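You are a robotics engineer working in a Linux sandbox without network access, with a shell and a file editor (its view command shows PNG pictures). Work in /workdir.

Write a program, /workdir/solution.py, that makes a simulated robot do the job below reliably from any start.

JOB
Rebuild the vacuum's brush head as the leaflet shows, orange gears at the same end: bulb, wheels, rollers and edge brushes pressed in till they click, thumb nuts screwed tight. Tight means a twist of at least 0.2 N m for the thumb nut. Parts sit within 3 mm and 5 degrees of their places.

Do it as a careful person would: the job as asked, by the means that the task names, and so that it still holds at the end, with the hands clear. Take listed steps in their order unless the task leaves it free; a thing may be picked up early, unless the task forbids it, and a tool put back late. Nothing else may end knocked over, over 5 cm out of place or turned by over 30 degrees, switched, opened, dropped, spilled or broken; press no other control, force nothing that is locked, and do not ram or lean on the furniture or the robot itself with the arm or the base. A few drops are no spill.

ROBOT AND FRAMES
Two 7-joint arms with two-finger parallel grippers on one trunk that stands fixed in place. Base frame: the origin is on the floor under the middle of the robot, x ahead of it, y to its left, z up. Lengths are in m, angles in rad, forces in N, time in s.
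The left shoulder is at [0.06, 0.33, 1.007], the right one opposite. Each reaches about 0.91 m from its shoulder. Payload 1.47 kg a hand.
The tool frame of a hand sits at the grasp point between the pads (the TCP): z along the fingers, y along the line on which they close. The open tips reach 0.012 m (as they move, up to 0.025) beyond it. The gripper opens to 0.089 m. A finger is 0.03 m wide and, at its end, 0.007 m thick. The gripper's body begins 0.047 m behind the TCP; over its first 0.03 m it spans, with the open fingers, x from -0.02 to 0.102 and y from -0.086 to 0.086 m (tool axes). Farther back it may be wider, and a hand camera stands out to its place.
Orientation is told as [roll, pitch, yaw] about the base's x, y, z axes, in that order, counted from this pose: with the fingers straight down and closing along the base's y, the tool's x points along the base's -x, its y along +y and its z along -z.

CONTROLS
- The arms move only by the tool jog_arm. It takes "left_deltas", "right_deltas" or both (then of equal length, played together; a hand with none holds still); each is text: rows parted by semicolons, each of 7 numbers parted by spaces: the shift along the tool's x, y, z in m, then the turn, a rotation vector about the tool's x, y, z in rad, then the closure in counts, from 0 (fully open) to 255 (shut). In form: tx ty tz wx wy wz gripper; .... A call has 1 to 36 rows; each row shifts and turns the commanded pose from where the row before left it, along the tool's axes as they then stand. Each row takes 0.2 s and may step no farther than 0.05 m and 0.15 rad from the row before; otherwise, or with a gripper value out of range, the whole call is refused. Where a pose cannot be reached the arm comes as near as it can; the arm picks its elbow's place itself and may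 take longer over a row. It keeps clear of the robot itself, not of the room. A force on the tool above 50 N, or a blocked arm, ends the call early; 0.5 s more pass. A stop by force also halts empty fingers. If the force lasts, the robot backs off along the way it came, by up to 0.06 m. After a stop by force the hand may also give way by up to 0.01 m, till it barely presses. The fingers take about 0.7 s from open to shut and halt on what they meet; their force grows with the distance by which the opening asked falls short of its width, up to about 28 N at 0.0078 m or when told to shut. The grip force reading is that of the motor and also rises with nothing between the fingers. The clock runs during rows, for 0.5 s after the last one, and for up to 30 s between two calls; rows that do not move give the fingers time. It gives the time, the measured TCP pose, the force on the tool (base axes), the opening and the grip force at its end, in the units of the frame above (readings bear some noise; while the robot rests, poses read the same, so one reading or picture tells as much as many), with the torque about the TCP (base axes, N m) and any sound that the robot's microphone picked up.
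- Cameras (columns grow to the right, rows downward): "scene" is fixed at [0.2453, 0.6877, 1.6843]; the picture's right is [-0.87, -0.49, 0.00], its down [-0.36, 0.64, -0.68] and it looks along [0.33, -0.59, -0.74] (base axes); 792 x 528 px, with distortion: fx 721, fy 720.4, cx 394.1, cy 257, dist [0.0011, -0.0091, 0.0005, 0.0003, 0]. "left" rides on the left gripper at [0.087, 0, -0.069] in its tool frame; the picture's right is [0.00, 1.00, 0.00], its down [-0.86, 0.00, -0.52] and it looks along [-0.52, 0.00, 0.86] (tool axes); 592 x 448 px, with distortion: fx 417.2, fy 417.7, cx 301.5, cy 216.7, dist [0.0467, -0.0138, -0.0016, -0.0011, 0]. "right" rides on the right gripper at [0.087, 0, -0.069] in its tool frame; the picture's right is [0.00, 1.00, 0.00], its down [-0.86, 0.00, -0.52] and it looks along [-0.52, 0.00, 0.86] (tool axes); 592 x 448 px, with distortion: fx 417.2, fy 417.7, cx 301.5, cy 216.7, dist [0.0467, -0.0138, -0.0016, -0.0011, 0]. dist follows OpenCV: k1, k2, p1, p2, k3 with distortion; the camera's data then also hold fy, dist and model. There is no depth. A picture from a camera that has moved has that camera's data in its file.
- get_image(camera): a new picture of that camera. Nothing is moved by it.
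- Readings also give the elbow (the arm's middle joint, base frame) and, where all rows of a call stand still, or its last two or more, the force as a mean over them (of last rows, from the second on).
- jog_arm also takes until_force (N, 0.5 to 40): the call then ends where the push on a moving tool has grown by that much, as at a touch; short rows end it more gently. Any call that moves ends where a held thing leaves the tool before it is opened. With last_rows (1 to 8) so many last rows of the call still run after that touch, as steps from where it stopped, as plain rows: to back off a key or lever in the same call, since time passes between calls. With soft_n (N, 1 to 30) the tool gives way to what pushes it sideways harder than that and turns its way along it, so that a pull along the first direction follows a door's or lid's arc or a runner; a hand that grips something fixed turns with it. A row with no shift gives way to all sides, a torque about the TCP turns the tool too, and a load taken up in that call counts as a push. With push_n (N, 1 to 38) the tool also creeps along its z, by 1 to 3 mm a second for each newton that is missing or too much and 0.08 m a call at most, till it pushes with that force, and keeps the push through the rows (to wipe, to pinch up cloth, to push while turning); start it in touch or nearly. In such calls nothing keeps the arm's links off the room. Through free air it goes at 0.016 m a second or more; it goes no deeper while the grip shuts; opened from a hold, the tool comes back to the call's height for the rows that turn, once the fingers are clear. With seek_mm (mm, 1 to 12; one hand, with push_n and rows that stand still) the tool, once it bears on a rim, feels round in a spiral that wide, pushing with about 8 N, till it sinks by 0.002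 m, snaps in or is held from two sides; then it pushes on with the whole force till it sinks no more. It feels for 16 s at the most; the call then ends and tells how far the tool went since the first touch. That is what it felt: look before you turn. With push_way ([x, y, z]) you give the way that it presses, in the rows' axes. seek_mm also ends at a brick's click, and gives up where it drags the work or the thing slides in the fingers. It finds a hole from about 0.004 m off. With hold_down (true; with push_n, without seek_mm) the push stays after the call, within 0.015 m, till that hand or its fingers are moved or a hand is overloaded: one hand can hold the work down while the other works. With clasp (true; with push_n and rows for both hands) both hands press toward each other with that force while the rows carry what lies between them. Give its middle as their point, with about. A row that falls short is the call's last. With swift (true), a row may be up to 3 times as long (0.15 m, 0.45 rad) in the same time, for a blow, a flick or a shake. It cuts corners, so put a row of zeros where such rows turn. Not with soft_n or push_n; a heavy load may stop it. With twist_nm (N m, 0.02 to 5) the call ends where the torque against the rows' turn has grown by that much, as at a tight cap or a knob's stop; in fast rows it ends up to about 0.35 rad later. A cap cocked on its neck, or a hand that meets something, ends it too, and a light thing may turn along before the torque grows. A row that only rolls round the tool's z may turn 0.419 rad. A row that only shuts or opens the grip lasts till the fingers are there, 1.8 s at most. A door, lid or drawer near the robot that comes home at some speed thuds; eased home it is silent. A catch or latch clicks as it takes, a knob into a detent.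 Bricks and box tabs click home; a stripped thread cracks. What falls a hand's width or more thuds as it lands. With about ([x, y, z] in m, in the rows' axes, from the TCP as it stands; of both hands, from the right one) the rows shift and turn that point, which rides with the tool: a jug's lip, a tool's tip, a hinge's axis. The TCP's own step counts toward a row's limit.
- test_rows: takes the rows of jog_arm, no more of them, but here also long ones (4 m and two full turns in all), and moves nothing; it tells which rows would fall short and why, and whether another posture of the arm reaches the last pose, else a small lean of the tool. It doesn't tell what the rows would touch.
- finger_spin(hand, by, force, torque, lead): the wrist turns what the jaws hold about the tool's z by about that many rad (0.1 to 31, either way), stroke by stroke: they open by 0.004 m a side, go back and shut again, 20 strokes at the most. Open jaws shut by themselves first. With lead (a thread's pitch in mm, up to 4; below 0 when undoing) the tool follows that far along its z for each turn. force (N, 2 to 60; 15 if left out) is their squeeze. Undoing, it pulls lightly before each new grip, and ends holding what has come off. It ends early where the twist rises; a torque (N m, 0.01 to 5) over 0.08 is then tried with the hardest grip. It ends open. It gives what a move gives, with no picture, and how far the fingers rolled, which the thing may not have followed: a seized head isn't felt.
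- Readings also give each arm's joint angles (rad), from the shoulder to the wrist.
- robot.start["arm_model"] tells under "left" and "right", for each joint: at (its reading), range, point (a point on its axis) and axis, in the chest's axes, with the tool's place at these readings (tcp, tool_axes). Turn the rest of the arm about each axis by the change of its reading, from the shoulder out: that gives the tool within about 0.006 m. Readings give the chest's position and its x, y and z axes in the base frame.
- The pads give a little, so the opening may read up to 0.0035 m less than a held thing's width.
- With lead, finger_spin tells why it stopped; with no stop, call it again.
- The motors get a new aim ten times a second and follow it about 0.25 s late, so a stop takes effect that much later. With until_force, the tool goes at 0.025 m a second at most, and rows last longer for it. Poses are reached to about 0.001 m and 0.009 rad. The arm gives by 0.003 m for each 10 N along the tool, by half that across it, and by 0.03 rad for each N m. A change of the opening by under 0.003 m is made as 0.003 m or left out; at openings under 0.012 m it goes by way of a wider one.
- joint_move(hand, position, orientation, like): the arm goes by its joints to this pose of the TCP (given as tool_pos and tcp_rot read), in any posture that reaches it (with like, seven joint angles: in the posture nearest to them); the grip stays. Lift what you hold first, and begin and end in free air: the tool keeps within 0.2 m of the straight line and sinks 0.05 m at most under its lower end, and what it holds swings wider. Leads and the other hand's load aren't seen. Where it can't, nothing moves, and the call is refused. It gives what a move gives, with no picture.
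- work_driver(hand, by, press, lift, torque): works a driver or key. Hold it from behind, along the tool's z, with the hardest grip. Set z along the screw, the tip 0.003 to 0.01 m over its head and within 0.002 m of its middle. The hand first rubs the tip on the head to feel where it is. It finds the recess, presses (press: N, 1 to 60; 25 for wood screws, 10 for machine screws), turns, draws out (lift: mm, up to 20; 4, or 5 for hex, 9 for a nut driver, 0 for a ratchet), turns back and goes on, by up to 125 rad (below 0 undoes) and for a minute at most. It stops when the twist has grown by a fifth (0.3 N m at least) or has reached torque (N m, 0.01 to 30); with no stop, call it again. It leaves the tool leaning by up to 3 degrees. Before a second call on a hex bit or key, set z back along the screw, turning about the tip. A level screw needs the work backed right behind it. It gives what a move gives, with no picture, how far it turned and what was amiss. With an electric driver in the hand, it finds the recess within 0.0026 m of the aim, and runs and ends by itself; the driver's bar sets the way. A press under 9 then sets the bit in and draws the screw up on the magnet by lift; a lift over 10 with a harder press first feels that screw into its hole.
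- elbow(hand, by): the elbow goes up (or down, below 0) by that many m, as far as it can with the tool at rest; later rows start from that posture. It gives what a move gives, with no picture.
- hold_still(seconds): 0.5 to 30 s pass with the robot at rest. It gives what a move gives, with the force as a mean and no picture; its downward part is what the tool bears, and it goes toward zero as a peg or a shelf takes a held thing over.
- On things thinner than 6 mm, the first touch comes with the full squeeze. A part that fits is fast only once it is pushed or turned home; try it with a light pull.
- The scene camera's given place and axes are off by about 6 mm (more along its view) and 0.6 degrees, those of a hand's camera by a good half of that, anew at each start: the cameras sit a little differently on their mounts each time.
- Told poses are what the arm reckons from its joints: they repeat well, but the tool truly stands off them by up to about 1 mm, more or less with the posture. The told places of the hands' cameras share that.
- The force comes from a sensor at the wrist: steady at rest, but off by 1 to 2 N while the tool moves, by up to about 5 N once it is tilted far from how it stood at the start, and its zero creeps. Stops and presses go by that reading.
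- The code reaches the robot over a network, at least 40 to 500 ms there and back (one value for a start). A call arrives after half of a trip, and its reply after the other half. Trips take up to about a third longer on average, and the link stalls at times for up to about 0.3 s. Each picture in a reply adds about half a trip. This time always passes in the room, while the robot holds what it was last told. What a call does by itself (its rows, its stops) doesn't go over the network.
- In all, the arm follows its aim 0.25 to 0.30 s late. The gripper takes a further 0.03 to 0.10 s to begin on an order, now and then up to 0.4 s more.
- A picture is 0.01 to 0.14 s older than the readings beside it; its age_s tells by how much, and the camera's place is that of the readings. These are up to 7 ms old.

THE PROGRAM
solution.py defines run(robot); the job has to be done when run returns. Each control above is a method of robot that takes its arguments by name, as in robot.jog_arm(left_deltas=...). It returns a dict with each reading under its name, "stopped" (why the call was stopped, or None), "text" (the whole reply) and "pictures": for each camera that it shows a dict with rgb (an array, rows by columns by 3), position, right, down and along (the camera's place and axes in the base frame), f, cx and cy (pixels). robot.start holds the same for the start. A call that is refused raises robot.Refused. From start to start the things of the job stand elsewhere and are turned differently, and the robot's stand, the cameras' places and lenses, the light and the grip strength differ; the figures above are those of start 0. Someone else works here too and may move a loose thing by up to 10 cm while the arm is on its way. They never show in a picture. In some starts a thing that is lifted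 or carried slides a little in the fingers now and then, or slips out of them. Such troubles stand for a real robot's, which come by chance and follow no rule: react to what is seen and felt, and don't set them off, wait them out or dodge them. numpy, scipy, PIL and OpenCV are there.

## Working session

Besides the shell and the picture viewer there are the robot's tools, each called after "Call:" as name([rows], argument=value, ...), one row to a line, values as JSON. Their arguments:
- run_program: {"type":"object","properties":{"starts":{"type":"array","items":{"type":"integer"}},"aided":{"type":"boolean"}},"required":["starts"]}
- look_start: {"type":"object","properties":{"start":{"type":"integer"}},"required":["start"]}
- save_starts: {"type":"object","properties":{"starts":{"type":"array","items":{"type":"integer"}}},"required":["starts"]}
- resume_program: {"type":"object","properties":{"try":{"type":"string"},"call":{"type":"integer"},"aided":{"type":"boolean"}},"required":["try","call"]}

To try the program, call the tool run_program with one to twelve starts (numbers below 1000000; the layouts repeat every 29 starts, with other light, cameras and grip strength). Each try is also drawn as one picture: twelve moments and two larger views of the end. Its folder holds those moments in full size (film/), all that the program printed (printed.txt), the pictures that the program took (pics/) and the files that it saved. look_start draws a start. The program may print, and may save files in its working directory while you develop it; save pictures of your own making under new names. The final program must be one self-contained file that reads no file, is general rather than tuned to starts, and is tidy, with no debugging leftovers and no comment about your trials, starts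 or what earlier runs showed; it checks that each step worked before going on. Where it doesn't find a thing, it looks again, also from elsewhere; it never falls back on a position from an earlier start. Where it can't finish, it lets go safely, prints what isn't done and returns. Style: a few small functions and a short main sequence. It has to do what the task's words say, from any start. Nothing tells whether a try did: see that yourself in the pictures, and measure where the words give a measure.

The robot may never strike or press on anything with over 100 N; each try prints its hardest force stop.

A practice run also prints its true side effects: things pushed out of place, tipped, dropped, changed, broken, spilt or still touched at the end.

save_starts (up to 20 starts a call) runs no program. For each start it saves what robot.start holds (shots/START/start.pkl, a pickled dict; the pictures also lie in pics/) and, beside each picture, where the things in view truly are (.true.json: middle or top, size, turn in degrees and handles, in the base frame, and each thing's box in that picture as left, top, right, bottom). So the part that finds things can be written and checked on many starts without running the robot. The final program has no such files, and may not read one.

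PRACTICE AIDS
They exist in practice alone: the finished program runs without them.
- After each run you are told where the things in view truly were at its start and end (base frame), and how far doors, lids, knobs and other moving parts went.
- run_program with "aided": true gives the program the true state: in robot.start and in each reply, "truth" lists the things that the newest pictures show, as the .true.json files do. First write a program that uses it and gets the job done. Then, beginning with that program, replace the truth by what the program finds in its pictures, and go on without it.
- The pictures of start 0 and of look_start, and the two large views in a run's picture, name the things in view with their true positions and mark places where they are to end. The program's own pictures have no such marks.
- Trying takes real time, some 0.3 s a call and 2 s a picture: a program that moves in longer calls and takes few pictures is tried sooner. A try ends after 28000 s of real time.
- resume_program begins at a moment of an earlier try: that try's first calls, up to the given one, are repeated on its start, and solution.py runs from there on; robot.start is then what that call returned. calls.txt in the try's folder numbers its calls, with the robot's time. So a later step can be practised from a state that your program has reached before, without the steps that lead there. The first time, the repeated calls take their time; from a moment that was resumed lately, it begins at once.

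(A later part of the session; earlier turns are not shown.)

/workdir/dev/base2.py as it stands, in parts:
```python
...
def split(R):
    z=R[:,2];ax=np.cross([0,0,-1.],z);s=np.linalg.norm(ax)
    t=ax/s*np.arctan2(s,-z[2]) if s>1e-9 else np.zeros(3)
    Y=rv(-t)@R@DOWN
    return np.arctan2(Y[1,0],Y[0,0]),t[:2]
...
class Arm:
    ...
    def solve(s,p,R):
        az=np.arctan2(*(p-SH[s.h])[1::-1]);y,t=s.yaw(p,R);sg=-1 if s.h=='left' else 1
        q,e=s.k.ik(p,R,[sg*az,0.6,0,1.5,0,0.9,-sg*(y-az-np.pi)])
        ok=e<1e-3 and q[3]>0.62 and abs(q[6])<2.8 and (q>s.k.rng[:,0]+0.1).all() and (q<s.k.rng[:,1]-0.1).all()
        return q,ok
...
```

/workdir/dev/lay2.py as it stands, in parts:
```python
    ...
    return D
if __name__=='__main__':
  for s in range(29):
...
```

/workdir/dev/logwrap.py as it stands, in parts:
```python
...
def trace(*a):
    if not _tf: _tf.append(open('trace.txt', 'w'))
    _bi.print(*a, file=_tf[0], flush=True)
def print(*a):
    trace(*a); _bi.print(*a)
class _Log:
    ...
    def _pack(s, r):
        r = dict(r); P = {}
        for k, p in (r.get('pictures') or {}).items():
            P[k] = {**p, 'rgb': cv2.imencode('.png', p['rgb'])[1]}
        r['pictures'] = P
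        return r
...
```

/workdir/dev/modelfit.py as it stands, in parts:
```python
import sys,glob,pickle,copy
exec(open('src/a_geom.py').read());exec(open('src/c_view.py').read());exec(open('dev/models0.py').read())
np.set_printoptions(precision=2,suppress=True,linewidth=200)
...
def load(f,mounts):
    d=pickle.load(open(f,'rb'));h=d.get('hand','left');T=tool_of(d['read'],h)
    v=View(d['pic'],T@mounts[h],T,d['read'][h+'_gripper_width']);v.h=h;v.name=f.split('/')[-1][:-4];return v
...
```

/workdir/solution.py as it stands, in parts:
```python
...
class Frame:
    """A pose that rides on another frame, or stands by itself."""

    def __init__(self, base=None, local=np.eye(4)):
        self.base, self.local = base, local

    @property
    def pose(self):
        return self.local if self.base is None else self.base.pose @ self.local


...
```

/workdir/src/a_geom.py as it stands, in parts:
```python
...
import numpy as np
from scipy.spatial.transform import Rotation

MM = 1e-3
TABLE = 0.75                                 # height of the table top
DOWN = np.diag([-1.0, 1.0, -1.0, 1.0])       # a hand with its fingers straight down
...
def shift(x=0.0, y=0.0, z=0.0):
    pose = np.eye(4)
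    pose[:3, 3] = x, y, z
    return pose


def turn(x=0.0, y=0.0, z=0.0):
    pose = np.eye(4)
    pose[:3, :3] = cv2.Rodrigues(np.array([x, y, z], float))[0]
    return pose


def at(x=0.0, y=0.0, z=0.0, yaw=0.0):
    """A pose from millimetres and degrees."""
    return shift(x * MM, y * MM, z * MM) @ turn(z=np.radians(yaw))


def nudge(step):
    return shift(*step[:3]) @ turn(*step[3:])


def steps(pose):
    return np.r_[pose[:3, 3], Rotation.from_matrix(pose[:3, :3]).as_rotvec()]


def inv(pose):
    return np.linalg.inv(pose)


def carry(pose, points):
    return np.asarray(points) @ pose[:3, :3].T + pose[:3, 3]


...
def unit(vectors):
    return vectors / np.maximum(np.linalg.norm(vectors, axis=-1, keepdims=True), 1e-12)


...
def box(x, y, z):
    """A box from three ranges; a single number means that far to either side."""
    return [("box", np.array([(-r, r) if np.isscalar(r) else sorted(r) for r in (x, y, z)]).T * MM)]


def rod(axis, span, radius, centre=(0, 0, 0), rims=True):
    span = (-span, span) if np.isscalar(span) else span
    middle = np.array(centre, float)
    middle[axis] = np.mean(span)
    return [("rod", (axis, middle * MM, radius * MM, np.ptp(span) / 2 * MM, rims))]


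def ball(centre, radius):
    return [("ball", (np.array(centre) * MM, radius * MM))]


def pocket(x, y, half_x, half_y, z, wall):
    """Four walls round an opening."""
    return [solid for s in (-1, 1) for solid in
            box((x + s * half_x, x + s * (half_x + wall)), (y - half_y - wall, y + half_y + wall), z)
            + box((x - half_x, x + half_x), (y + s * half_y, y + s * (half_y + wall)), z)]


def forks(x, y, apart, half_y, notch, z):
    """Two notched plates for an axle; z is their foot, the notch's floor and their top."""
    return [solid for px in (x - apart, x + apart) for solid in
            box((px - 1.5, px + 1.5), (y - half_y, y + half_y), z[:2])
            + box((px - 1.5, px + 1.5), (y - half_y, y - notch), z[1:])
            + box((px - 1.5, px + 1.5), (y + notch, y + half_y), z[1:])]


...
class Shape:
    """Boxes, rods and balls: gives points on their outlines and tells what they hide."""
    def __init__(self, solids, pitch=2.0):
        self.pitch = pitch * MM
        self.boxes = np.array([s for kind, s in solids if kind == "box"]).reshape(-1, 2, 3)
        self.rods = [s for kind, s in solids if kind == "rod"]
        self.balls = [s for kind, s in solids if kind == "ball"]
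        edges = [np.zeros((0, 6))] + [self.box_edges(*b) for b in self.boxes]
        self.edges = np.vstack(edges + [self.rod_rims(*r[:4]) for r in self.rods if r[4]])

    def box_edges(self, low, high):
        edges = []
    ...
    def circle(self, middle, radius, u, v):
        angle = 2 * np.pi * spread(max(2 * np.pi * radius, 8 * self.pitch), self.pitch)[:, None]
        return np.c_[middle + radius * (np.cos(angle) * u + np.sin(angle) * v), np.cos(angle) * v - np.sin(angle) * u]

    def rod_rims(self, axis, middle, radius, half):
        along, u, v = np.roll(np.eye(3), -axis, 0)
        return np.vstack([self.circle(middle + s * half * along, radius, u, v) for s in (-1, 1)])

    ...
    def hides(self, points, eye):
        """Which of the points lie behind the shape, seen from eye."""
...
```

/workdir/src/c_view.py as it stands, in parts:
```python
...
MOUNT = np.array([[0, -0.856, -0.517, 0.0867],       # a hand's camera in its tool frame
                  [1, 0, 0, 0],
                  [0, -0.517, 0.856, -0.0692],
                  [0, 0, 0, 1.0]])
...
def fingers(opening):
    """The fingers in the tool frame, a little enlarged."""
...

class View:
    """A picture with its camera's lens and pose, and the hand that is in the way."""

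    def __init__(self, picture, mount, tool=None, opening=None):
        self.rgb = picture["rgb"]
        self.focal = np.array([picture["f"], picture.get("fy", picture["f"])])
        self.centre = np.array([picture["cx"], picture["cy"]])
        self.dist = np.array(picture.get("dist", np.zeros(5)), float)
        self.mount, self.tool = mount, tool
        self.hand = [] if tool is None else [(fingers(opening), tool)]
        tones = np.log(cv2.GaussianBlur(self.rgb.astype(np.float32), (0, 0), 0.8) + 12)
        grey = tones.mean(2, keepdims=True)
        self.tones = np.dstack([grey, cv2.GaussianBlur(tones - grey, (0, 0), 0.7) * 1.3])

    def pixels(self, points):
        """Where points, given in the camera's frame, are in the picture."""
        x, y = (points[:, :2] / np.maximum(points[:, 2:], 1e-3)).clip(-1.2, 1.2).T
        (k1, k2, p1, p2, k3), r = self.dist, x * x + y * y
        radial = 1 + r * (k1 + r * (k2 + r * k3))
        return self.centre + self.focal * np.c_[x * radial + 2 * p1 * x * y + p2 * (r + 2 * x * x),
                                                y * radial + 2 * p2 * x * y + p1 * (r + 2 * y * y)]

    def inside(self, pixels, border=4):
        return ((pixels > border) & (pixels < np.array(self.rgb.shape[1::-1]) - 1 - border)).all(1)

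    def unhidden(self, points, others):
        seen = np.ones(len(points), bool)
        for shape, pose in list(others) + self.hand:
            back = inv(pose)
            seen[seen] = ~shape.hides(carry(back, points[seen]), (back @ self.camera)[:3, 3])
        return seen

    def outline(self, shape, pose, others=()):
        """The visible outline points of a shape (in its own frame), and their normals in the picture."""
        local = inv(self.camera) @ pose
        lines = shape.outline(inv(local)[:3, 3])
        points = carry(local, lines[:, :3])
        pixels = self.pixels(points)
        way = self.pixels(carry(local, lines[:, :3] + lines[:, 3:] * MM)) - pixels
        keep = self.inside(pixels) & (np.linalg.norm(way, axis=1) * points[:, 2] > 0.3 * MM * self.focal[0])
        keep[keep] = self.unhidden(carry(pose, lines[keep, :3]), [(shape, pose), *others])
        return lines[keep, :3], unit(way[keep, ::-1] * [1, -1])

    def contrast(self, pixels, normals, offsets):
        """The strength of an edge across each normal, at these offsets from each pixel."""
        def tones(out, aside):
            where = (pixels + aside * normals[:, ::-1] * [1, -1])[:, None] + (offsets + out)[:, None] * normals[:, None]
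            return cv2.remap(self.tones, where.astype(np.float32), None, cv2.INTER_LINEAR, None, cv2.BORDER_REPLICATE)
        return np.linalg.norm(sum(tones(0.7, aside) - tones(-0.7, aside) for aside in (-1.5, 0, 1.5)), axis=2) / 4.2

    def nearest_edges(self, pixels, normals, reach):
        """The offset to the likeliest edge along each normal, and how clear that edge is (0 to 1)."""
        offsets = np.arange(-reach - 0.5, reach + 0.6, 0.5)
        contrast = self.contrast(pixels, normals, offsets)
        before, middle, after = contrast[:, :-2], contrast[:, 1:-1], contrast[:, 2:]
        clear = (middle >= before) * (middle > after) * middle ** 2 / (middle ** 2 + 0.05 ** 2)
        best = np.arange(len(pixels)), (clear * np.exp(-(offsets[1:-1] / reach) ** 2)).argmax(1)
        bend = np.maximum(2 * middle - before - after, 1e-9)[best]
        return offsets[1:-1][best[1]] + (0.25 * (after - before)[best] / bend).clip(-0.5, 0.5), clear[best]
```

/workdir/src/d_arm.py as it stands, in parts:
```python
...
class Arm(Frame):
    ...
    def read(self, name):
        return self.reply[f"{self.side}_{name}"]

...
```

View /workdir/view/a.png

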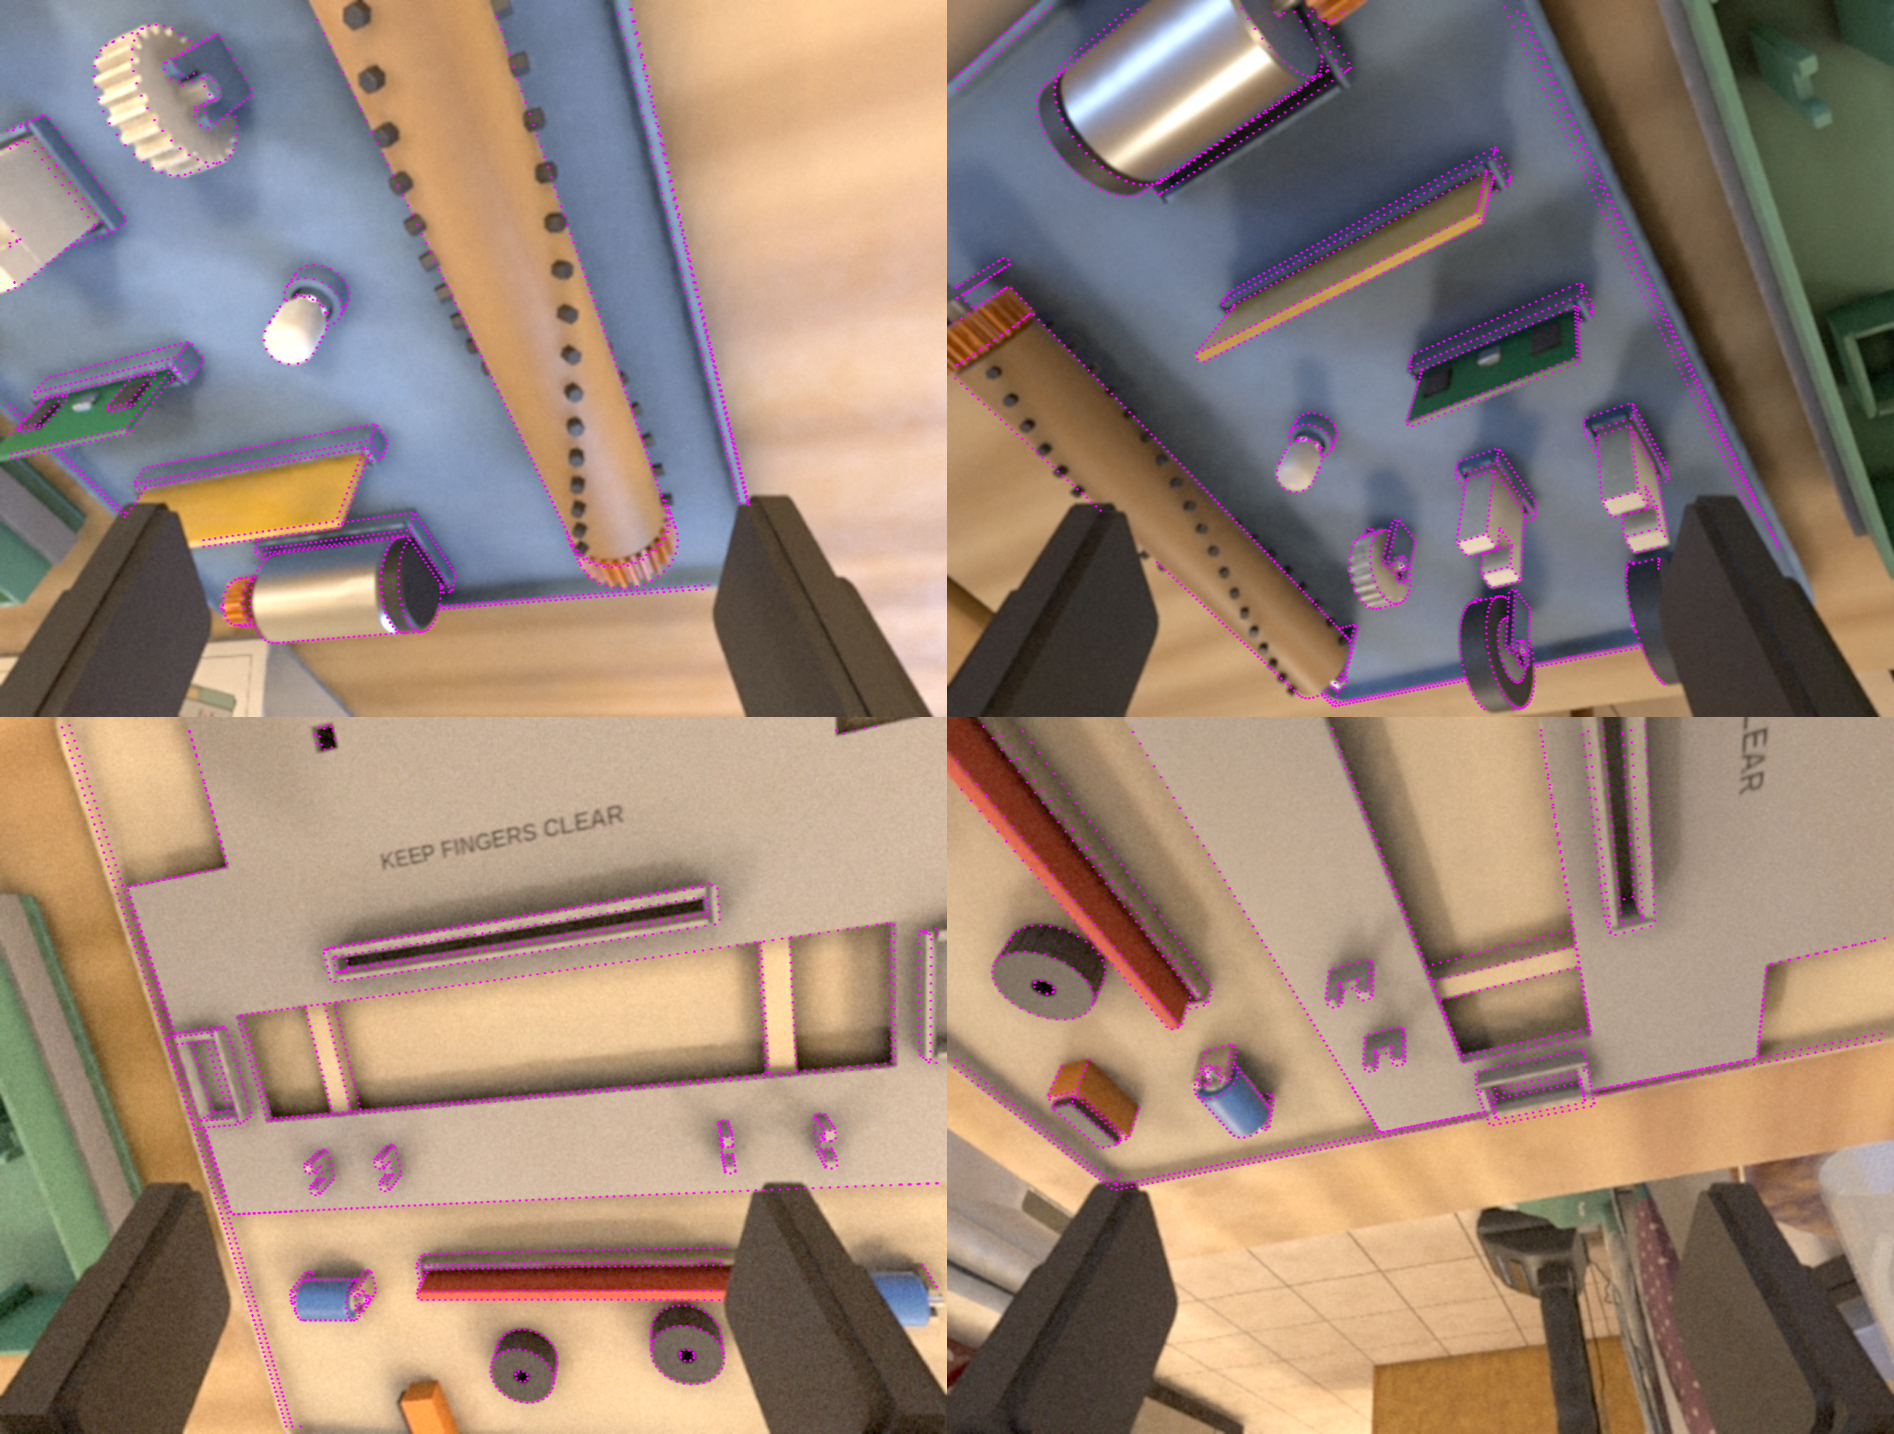

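```bash
cd /workdir; cat > dev/lg.py <<'E'
import pickle,cv2,numpy as np,glob,sys
def calls(run):
    out=[];f=open(glob.glob(f'/workdir/runs/{run}*/log.pkl')[0] if not run.startswith('/') else run,'rb')
    while True:
        try: out.append(pickle.load(f))
        except (EOFError,pickle.UnpicklingError): return out
def unpack(r):
    return {**r,'pictures':{k:{**p,'rgb':cv2.imdecode(p['rgb'],1)} for k,p in r['pictures'].items()}}
def tile(ims,cols,out='/workdir/view/a.png'):
    h=max(i.shape[0] for i in ims);w=max(i.shape[1] for i in ims);rows=(len(ims)+cols-1)//cols
    W=np.zeros((rows*h,cols*w,3),np.uint8)
    for i,im in enumerate(ims): W[i//cols*h:i//cols*h+im.shape[0],i%cols*w:i%cols*w+im.shape[1]]=im
    cv2.imwrite(out,W)
def nice(rgb,sc=1,label=''):
    im=rgb.astype(np.float32);im=(255*(im/np.percentile(im,99.5)).clip(0,1)**0.75).astype(np.uint8)[...,::-1]
    im=cv2.resize(im,None,fx=sc,fy=sc,interpolation=cv2.INTER_CUBIC if sc>1 else cv2.INTER_AREA)
    cv2.putText(im,label,(4,14),0,0.5,(0,255,255),1);return im
if __name__=='__main__':  # lg.py cols scale run:n,n,n ...
    ims=[]
    for a in sys.argv[3:]:
        run,ns=a.split(':');C=calls(run+'/' if 'start' in run else run) if False else calls('/workdir/runs/'+run+'/log.pkl')
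        for n in ns.split(','):
            for k,p in unpack(C[int(n)][2])['pictures'].items(): ims.append(nice(p['rgb'],float(sys.argv[2])*592/p['rgb'].shape[1],f'{run} #{n} {k}'))
    tile(ims,int(sys.argv[1]))
E
python3 dev/lg.py 4 0.7 007_start{1,3,5,10}:4,6,11,9
```

```text
(no output)
```

View /workdir/view/a.png

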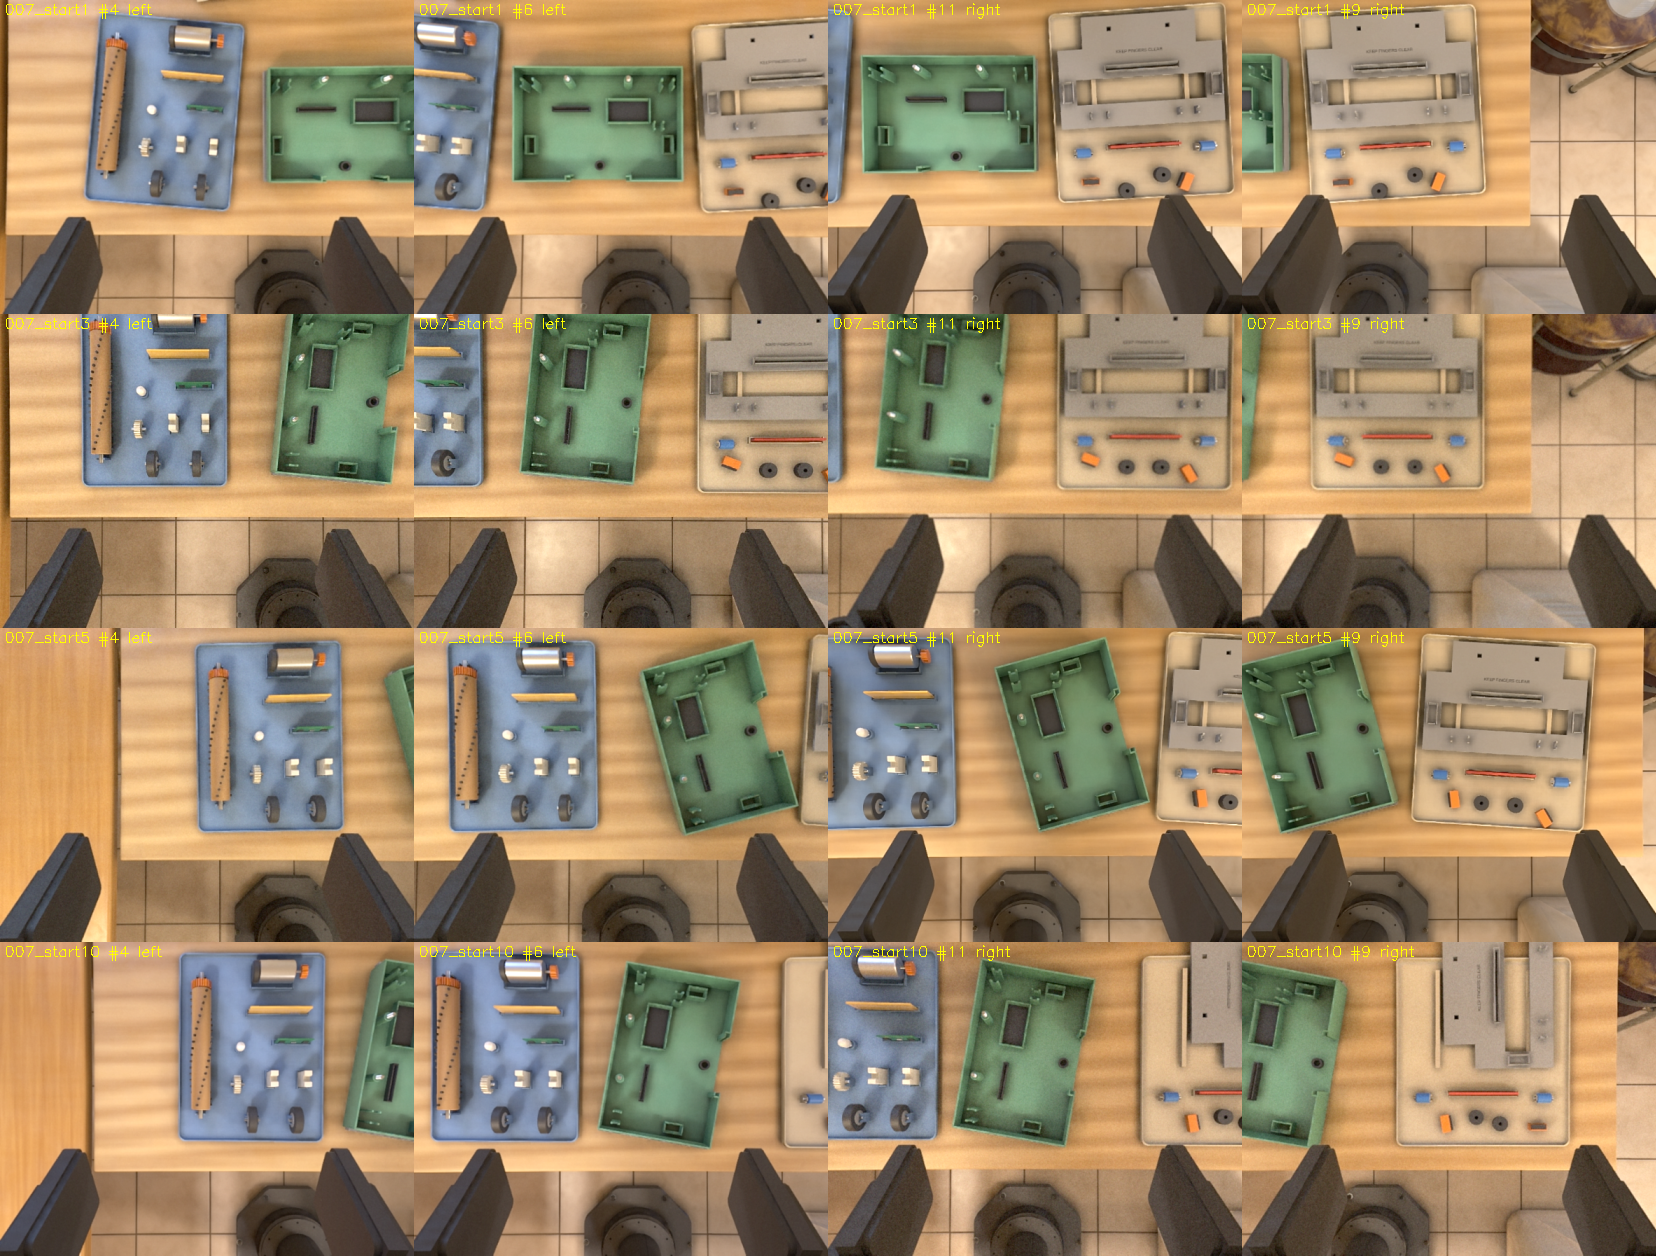

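```bash
cd /workdir; cat > src/b_things.py <<'E'


# ---------------------------------------------------------------- the things of the job
# Millimetres. In the shell, x runs to the gears' end, y to the rear wheels and z up.

def mirrored(half):
    return half(-1) + half(1)


def tray(half_x, half_y):
    return box(half_x, half_y, (0, 4)) + pocket(0, 0, half_x - 3, half_y - 3, (4, 10.7), 3)


SHELL = (box(140, 95, (0, 4.2)) + box(140, (92, 95), (4, 44)) + box((-83.2, -16.8), (25.7, 34.3), (4, 15))
         + pocket(50, 26, 36.3, 19.3, (4, 18), 2.6) + rod(Z, (4, 13.6), 8.9, (0, -69, 0))
         + forks(102, -1.1, 7.5, 7.7, 3.25, (4, 22, 31.6))
         + mirrored(lambda s: box((s * 137, s * 140), 95, (4, 44)) + box((s * 46.4, s * 140), (-95, -92), (4, 44))
                    + box((s * 46.4, s * 55), (-87.8, -84.8), (4, 44)) + box((s * 52.2, s * 55), (-95, -84.8), (4, 44))
                    + box((s * 140, s * 144), 85, (5, 19.6)) + pocket(s * 119, -33, 7, 14, (4, 20), 2.6)
                    + forks(s * 115, 67, 9.5, 7.7, 3.25, (4, 39.4, 48.3))
                    + rod(Z, (4, 44), 7.2, (s * 50, 73, 0)) + rod(Z, (44, 59), 3.1, (s * 50, 73, 0))))
DRIVE_TRAY = (tray(125, 165) + pocket(72.5, 10, 30.6, 1.4, (4, 12.4), 2.8) + pocket(47.5, 62, 52, 2, (4, 12.4), 2.8)
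              + pocket(38.5, 128.5, 35.3, 18.7, (4, 12.4), 2.8) + rod(Z, (4, 11.4), 8.9, (-17.5, 0, 0))
              + forks(-22.5, -64.6, 7.5, 7.5, 3.2, (4, 20.5, 26.4))
              + mirrored(lambda s: pocket(65 + s * 27.5, -55, 6.5, 13.5, (4, 12.4), 2.8)
                         + forks(40 + s * 37.5, -124.6, 9.4, 7.6, 3.2, (4, 26.2, 32.6))
                         + box((-93, -77), (s * 114.3, s * 117.3), (4, 24))))
SOLE_TRAY = (tray(149.6, 161.8) + pocket(0, -71.7, 61, 2.6, (4, 12.3), 2.5)
             + mirrored(lambda s: forks(s * 105, -79.5, 14.4, 5.5, 2.7, (4, 13.7, 18.9))
                        + box((s * 76, s * 84), (-22, 138), (4, 12))))
PLATE = (box(140.2, (-95.2, -54.9), (0, 3)) + box(140.2, (-11.1, 41.2), (0, 3)) + box(97.2, (41, 69.8), (0, 3))
         + box(97.2, (76.3, 95.2), (0, 3)) + box(46.8, (41, 95.2), (0, 3)) + pocket(0, 3, 60.8, 2.7, (3, 13), 2.9)
         + mirrored(lambda s: box((s * 110.9, s * 140.2), (-95.2, 41.2), (0, 3)) + box((s * 53.2, s * 97.2), (41, 95.2), (0, 3))
                    + pocket(s * 127, -33.1, 7.1, 15.6, (3, 12.2), 2.9) + forks(s * 75, -75, 14.5, 6.4, 2.8, (3, 10.4, 16.6))))
BOARD = box(30, 0.9, 18.7) + mirrored(lambda s: box((s * 15, s * 25), (-2.8, -0.9), 7))
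BULB = rod(Z, (1, 8.8), 7.2, rims=False) + ball((0, 0, 8.8), 7.2) + ball((0, 0, 1), 7.2) + rod(Z, (-16, -5), 5)
IDLER = rod(X, 5.2, 15.1) + rod(X, 11.8, 2.4)
BLOCK = box(6.1, 13.1, (-20, 10.2)) + mirrored(lambda s: box(6.1, (s * 4.8, s * 13.1), (10.2, 20)))
MOTOR = rod(X, (-35, -27.3), 18.3) + rod(X, (-27.3, 34.6), 18.1) + rod(X, (34.6, 45.4), 2) + rod(X, (45.4, 56), 9.6)
LENS = box(51.2, 1.6, 20)
ROLL = rod(X, (-108, 97.5), 16.2) + rod(X, (97.5, 108.7), 17) + rod(X, 123.5, 3.7)
WHEEL = rod(X, 6.6, 22.4) + rod(X, 7, 12.8) + rod(X, 12.8, 2.5)
NUT = rod(Z, 6, 13) + rod(Z, (5.9, 6.05), 2.6)
ROLLER = rod(X, 11.9, 8.2) + rod(X, 17.8, 1.8)
SQUEEGEE = box(59.8, 2, 10.5)
BRUSH = box(5.7, 14.7, (-9.3, 6.3)) + box(3.8, 12.6, (6.3, 9.7))


class Frame:
    """A pose that rides on another frame, or stands by itself."""

    def __init__(self, base=None, local=np.eye(4)):
        self.base, self.local = base, local

    @property
    def ground(self):
        return np.eye(4) if self.base is None else self.base.pose

    @property
    def pose(self):
        return self.ground @ self.local

    def put(self, pose, base):
        self.base = base
        self.local = inv(self.ground) @ pose

    def rides_on(self, frame):
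        return self is frame or (self.base is not None and self.base.rides_on(frame))


class Thing(Frame):
    def __init__(self, name, solids, base=None, local=np.eye(4)):
        super().__init__(base, local)
        self.name, self.shape = name, Shape(solids)
E
python3 - <<'E'
s=open('src/a_geom.py').read()
s=s.replace('''        self.edges = np.vstack(edges + [self.rod_rims(*r[:4]) for r in self.rods if r[4]])
''','''        self.edges = np.vstack(edges + [self.rod_rims(*r[:4]) for r in self.rods if r[4]])
        self.radius = np.linalg.norm(self.outline(np.ones(3))[:, :3], axis=1).max()
''')
s=s.replace('''def nudge(step):
    return shift(*step[:3]) @ turn(*step[3:])
''','''def nudge(pose, step):
    """A pose shifted, and turned about its own origin, along the axes that it is given in."""
    return shift(*pose[:3, 3] + step[:3]) @ turn(*step[3:]) @ shift(*-pose[:3, 3]) @ pose
''')
open('src/a_geom.py','w').write(s)
s=open('src/c_view.py').read()
i=s.index('class View:')
s=s[:i]+'''class View:
    """A picture with its camera's lens and pose, and the hand that is in the way."""

    def __init__(self, picture, mount, tool, opening):
        self.focal = np.array([picture["f"], picture.get("fy", picture["f"])])
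        self.centre = np.array([picture["cx"], picture["cy"]])
        self.dist = np.array(picture.get("dist", np.zeros(5)), float)
        self.mount, self.tool, self.fingers = mount, tool, fingers(opening)
        tones = np.log(cv2.GaussianBlur(picture["rgb"].astype(np.float32), (0, 0), 0.8) + 12)
        grey = tones.mean(2, keepdims=True)
        self.tones = np.dstack([grey, cv2.GaussianBlur(tones - grey, (0, 0), 0.7) * 1.3])
        dx, dy = (cv2.Sobel(self.tones, cv2.CV_32F, *order, scale=1 / 8) for order in ((1, 0), (0, 1)))
        strength = (dx * dx + dy * dy).sum(2, keepdims=True) + 0.04 ** 2
        self.grain = np.dstack([(dx * dx - dy * dy).sum(2), 2 * (dx * dy).sum(2)]) / strength

    @property
    def camera(self):
        return self.tool @ self.mount.local

    def pixels(self, points):
        x, y, z = carry(inv(self.camera), points).T
        x, y = (np.array([x, y]) / np.maximum(z, 1e-3)).clip(-1.2, 1.2)
        (k1, k2, p1, p2, k3), r = self.dist, x * x + y * y
        radial = 1 + r * (k1 + r * (k2 + r * k3))
        return self.centre + self.focal * np.c_[x * radial + 2 * p1 * x * y + p2 * (r + 2 * x * x),
                                                y * radial + 2 * p2 * x * y + p1 * (r + 2 * y * y)]

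    def pixel_size(self, point):
        return np.linalg.norm(point - self.camera[:3, 3], axis=-1) / self.focal[0]

    def outline(self, thing, scene, most=600, framed=True):
        """Points on a thing's outline (in its own frame) that the scene leaves in sight, with normals in the picture."""
        pose = thing.pose
        lines = thing.shape.outline((inv(pose) @ self.camera)[:3, 3])
        lines = lines[np.unique(np.linspace(0, len(lines) - 1, most).astype(int))]
        points = carry(pose, lines[:, :3])
        pixels = self.pixels(points)
        way = self.pixels(carry(pose, lines[:, :3] + lines[:, 3:] * MM)) - pixels
        keep = np.linalg.norm(way, axis=1) * self.pixel_size(points) > 0.3 * MM
        screens = [(other.shape, other.pose) for other in scene]
        if framed:
            keep &= ((pixels > 4) & (pixels < np.array(self.tones.shape[1::-1]) - 5)).all(1)
            screens.append((self.fingers, self.tool))
        for shape, place in screens:
            back = inv(place)
            keep[keep] = ~shape.hides(carry(back, points[keep]), (back @ self.camera)[:3, 3])
        return lines[keep, :3], unit(way[keep, ::-1] * [1, -1])

    def nearest_edges(self, pixels, normals, reach):
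        """The offset to the likeliest edge along each normal, and how clear that edge is (0 to 1)."""
        offsets = np.arange(-reach - 0.5, reach + 0.6, 0.5)

        def tones(out, aside):
            return sample(self.tones, (pixels + aside * normals[:, ::-1] * [1, -1])[:, None] + (offsets + out)[:, None] * normals[:, None])

        contrast = np.linalg.norm(sum(tones(0.7, aside) - tones(-0.7, aside) for aside in (-1.5, 0, 1.5)), axis=2) / 4.2
        before, middle, after = contrast[:, :-2], contrast[:, 1:-1], contrast[:, 2:]
        clear = (middle >= before) * (middle > after) * middle ** 2 / (middle ** 2 + 0.05 ** 2)
        best = np.arange(len(pixels)), (clear * np.exp(-(offsets[1:-1] / reach) ** 2)).argmax(1)
        bend = np.maximum(2 * middle - before - after, 1e-9)[best]
        return offsets[1:-1][best[1]] + (0.25 * (after - before)[best] / bend).clip(-0.5, 0.5), clear[best]


def sample(image, pixels):
    return cv2.remap(image, pixels.astype(np.float32), None, cv2.INTER_LINEAR)


def doubled(normals):
    """Directions at twice the angle, so that opposite ones are alike; a view's grain is told in this way."""
    return np.c_[normals[:, 0] ** 2 - normals[:, 1] ** 2, 2 * normals[:, 0] * normals[:, 1]]


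def traces(views, shown, scene, **options):
    found = [(view, thing, *view.outline(thing, scene, **options)) for view in views for thing in shown]
    return [trace for trace in found if len(trace[2])]


def support(views, shown, scene):
    """How well the pictures' edges bear out the outlines of these things: near 0 by chance, 1 at best."""
    votes = [(sample(view.grain, view.pixels(carry(thing.pose, points))[None])[0] * doubled(normals)).sum(1)
             for view, thing, points, normals in traces(views, shown, scene)]
    return sum(v.sum() for v in votes) / (sum(map(len, votes)) + 10)


def fit(views, shown, scene, free, reaches=(4, 3, 2.5, 2, 2)):
    """Move the free frames till the shown things' outlines lie on the pictures' edges.

    free tells for each frame how far it may be off (in mm and degrees, along the axes of what it rides on).
    """
    stiffness = np.concatenate([np.array(slack) * np.repeat([MM, np.pi / 180], 3) + 1e-6 for slack in free.values()]) ** -2
    moved, outlines = np.zeros(len(stiffness)), traces(views, shown, scene)
    for reach in reaches:
        normal_matrix, pull = np.diag(stiffness), -stiffness * moved
        for view, thing, points, normals in outlines:
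            points, camera = carry(thing.pose, points), view.camera
            offsets, clear = view.nearest_edges(view.pixels(points), normals, reach)
            local = carry(inv(camera), points)
            push = np.c_[normals, -(normals * local[:, :2]).sum(1) / local[:, 2]] * view.focal[0] / local[:, 2:] @ camera[:3, :3].T
            slopes = []
            for frame in free:
                sign, axes, pose = (-1, view.tool, camera) if frame is view.mount else (thing.rides_on(frame), frame.ground, frame.pose)
                slopes += [sign * push @ axes[:3, :3], sign * np.cross(points - pose[:3, 3], push) @ axes[:3, :3]]
            slopes, weights = np.hstack(slopes), 0.3 * clear / (1 + (offsets / (0.35 * reach)) ** 2) ** 2
            normal_matrix += slopes.T @ (slopes * weights[:, None])
            pull += slopes.T @ (weights * offsets)
        step = np.linalg.solve(normal_matrix, pull)
        moved += step
        for frame, part in zip(free, step.reshape(-1, 6)):
            frame.local = nudge(frame.local, part)


def search(views, frame, shown, span, sweep, cell, axis=Z, count=1):
    """The likeliest local poses of a frame that may have slid by span in the plane across axis, and turned by sweep."""
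    start, axes = frame.local, np.roll(frame.ground[:3, :3], 2 - axis, 1)
    origin = frame.pose[:3, 3]
    radius = max(np.linalg.norm(thing.pose[:3, 3] - origin) + thing.shape.radius for thing in shown)
    slide, rim = int(span / cell + 0.99), int(radius / cell) + 1
    plane = (np.mgrid[:2 * (slide + rim) + 1, :2 * (slide + rim) + 1].transpose(1, 2, 0) - slide - rim) * cell @ axes[:, :2].T + origin
    grains = {view: cv2.GaussianBlur(view.grain, (0, 0), max(0.5 * cell / view.pixel_size(origin), 0.5)) for view in views}
    angles = np.linspace(-sweep, sweep, 2 * int(sweep * radius / cell / 1.5 + 0.99) + 1)
    scores, layers = np.zeros((len(angles), 2 * slide + 1, 2 * slide + 1), np.float32), {}
    for score, angle in zip(scores, angles):
        frame.local = nudge(start, np.eye(6)[3 + axis] * angle)
        total = 10
        for view in views:
            outlines = traces([view], shown, shown, most=int(500 / len(shown) ** 0.5), framed=span < 0.03)
            for _, thing, points, normals in outlines:
                cells = np.rint((carry(thing.pose, points) - origin) @ axes / cell).astype(int) + [rim, rim, 0]
                total += len(cells)
                for (i, j, k), way in zip(cells, doubled(normals).astype(np.float32)):
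                    if (view, k) not in layers:
                        pixels = view.pixels((plane + k * cell * axes[:, 2]).reshape(-1, 3)).reshape(*plane.shape[:2], 2)
                        layers[view, k] = sample(grains[view], pixels).transpose(2, 0, 1).copy()
                    window = layers[view, k][:, i:i + 2 * slide + 1, j:j + 2 * slide + 1]
                    score += window[0] * way[0] + window[1] * way[1]
        score /= total
    frame.local = start
    peaks = np.argwhere(scores == ndimage.maximum_filter(scores, 7))
    peaks = peaks[np.argsort(-scores[tuple(peaks.T)])[:count]]
    return [nudge(start, np.r_[np.roll([(i - slide) * cell, (j - slide) * cell, 0], axis - 2), np.eye(3)[axis] * angles[a]])
            for a, i, j in peaks]
'''
open('src/c_view.py','w').write(s)
s=open('src/a_geom.py').read()
s=s.replace("from scipy.spatial","from scipy import ndimage\nfrom scipy.spatial")
open('src/a_geom.py','w').write(s)
E
cat > dev/off.py <<'E'
# offline helpers: exec this
import sys,glob,time,json
sys.path.insert(0,'/workdir/dev')
from lg import *
for _f in sorted(glob.glob('/workdir/src/*.py')): exec(compile(open(_f).read(),_f,'exec'))
np.set_printoptions(precision=2,suppress=True,linewidth=200)
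def tool_of(r,h): return shift(*r[h+'_tool_pos'])@turn(*Rotation.from_euler('xyz',r[h+'_tcp_rot']).as_rotvec())@DOWN
def view_at(C,n,mounts=None):
    h=C[n][1]['camera'];r=[c[2] for c in C[:n] if h+'_tool_pos' in c[2]][-1];p=unpack(C[n][2])['pictures'][h]
    v=View(p,mounts[h] if mounts else Frame(local=MOUNT),tool_of(r,h),r[h+'_gripper_width']);v.rgb=p['rgb'];v.truth=C[n][2].get('truth');return v
def overlay(v,shown,scene=None,sc=1.5,label=''):
    im=nice(v.rgb,sc,label)
    for _,t,pts,n in traces([v],shown,scene or shown,most=2000):
        for u in (v.pixels(carry(t.pose,pts))+0.5)*sc-0.5: cv2.circle(im,(int(u[0]*16),int(u[1]*16)),8,(255,0,255),-1,cv2.LINE_AA,4)
    return im
def show(P): s=steps(P);return np.r_[s[:3]*1e3,np.degrees(s[3:])]
E
cat > /tmp/t1.py <<'E'
exec(open('/workdir/dev/off.py').read())
T=Frame(local=shift(z=TABLE))
shell=Thing('shell',SHELL,T);blue=Thing('blue',DRIVE_TRAY,T);grey=Thing('grey',SOLE_TRAY,T);plate=Thing('plate',PLATE,T)
B=[blue]+[Thing('p',s,blue,at(*p)) for s,p in[(BOARD,(72.5,10,23)),(LENS,(47.5,62,24)),(BLOCK,(37.5,-55,24)),(BLOCK,(92.5,-55,24)),(BULB,(-17.5,0,20)),(IDLER,(-22.5,-64.6,23)),(WHEEL,(2.5,-124.6,28.8)),(WHEEL,(77.5,-124.6,28.8)),(MOTOR,(38.5,128.5,22)),(ROLL,(-85,0,27.7,90))]]
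G=[grey,Thing('q',SQUEEGEE,grey,at(0,-71.7,14.3))]+[Thing('r',ROLLER,grey,at(s*105,-79.5,15.6)) for s in(-1,1)]
ims=[]
for st in (1,3,5,10):
    C=calls(f'/workdir/runs/007_start{st}/log.pkl')
    for n,S,z in((4,B,0),(6,[shell],0),(9,G,0),(9,[plate],12.3),(9,[shell],0),(6,G,0),(6,[plate],12.3)):
        v=view_at(C,n);t=S[0];t.local=shift(0.7,v.camera[1,3],z*MM);t0=time.time()
        cands=search([v],t,S,0.25,np.pi,0.006,count=4);t1=time.time();res=[]
        for c in cands:
            t.local=c;t.local=search([v],t,S,0.008,0.06,0.002)[0];fit([v],S,S,{t:(5,5,5,0.3,0.3,3)});res.append((support([v],S,S),t.local))
        t.local=max(res,key=lambda r:r[0])[1]
        print(st,n,t.name,np.array([r[0] for r in res]),show(t.local),'%.1f %.1f'%(t1-t0,time.time()-t1))
        if len(ims)%4<3 and n!=6 or (n==6 and t is shell) or (n==9 and t is plate): 
            if not(n==9 and t is shell): ims.append(overlay(v,S,sc=0.8))
tile(ims,4)
E
python3 /tmp/t1.py
```

```text
1 4 blue [0.63 0.16 0.13 0.15] [691.62 415.46  -0.6   -0.26   0.26 -94.7 ] 5.1 2.1
1 6 shell [0.7  0.32 0.18 0.18] [667.03  95.61  -0.63  -0.02   0.03 -89.79] 0.9 0.4
1 9 grey [0.57 0.39 0.23 0.23] [ 703.38 -226.37    1.59    0.15   -0.22  -86.81] 1.6 0.7
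1 9 plate [0.64 0.24 0.27 0.22] [ 761.45 -222.89   14.63    0.07   -0.04  -86.84] 0.8 0.3
1 9 shell [0.33 0.27 0.21 0.19] [ 758.3  -232.14    0.18    0.03    0.07  -86.76] 1.0 0.5
1 6 grey [0.29 0.19 0.19 0.41] [ 686.31 -210.84    0.6    -0.      0.01  -86.86] 1.6 0.6
1 6 plate [0.27 0.51 0.2  0.23] [ 744.55 -210.33    9.02   -0.03    0.02  -87.07] 0.8 0.3
3 4 blue [0.65 0.11 0.1  0.14] [749.19 432.78  -2.93  -0.14   0.   -90.08] 5.3 2.3
3 6 shell [0.7  0.31 0.21 0.18] [739.78 117.09  -2.52  -0.01  -0.02  -5.69] 0.9 0.4
3 9 grey [0.54 0.33 0.33 0.34] [ 742.39 -237.79    3.09   -0.06    0.06  -90.18] 1.6 0.6
3 9 plate [0.54 0.23 0.22 0.14] [ 801.58 -235.6     8.78   -0.02   -0.03  -90.13] 0.8 0.3
3 9 shell [0.28 0.22 0.23 0.2 ] [ 679.96 -243.03    3.09    0.04    0.05  -90.06] 0.9 0.5
3 6 grey [0.23 0.24 0.3  0.34] [ 751.6  -145.53    0.3     0.02    0.01  178.27] 1.6 0.6
3 6 plate [0.42 0.2  0.25 0.31] [ 795.82 -209.44   11.26    0.01   -0.02  -90.14] 0.8 0.3
5 4 blue [0.63 0.1  0.17 0.15] [696.67 230.08   0.54  -0.1    0.14 -89.08] 5.2 2.1
5 6 shell [0.65 0.33 0.26 0.26] [ 689.69 -103.55    0.71    0.02    0.03   15.  ] 0.9 0.5
5 9 grey [0.57 0.44 0.35 0.24] [ 704.28 -417.61   -1.68    0.24   -0.12  -93.69] 1.6 0.7
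5 9 plate [0.66 0.23 0.18 0.25] [ 762.37 -421.65   11.35    0.08   -0.03  -93.71] 0.8 0.3
5 9 shell [0.7  0.32 0.32 0.29] [ 694.83 -104.71   -1.2    -0.01   -0.07   15.17] 0.9 0.5
5 6 grey [0.28 0.33 0.29 0.33] [ 680.37  261.9     1.78   -0.04    0.03 -179.12] 1.6 0.7
5 6 plate [0.16 0.16 0.15 0.15] [678.46 288.65  11.88  -0.01   0.01 179.69] 0.8 0.3
10 4 blue [0.63 0.16 0.15 0.07] [700.86 262.6   -2.5   -0.07  -0.03 -90.28] 5.2 2.1
10 6 shell [0.71 0.37 0.24 0.24] [684.4  -20.6   -0.61   0.    -0.04  -9.75] 0.9 0.5
10 9 grey [0.55 0.27 0.4  0.4 ] [ 693.11 -380.55   -2.04    0.05   -0.01  -90.23] 1.5 0.6
10 9 plate [0.66 0.23 0.21 0.23] [ 804.91 -405.59   13.      0.03    0.      0.86] 0.8 0.3
10 9 shell [0.24 0.17 0.29 0.18] [ 762.96 -399.93    1.45   -0.01   -0.01   -0.51] 0.9 0.4
10 6 grey [0.32 0.29 0.29 0.3 ] [690.13 224.88  -0.23  -0.04  -0.03  82.01] 1.6 0.6
10 6 plate [0.26 0.25 0.21 0.21] [694.03 -21.63  14.04  -0.01  -0.01 -12.35] 0.8 0.3
```

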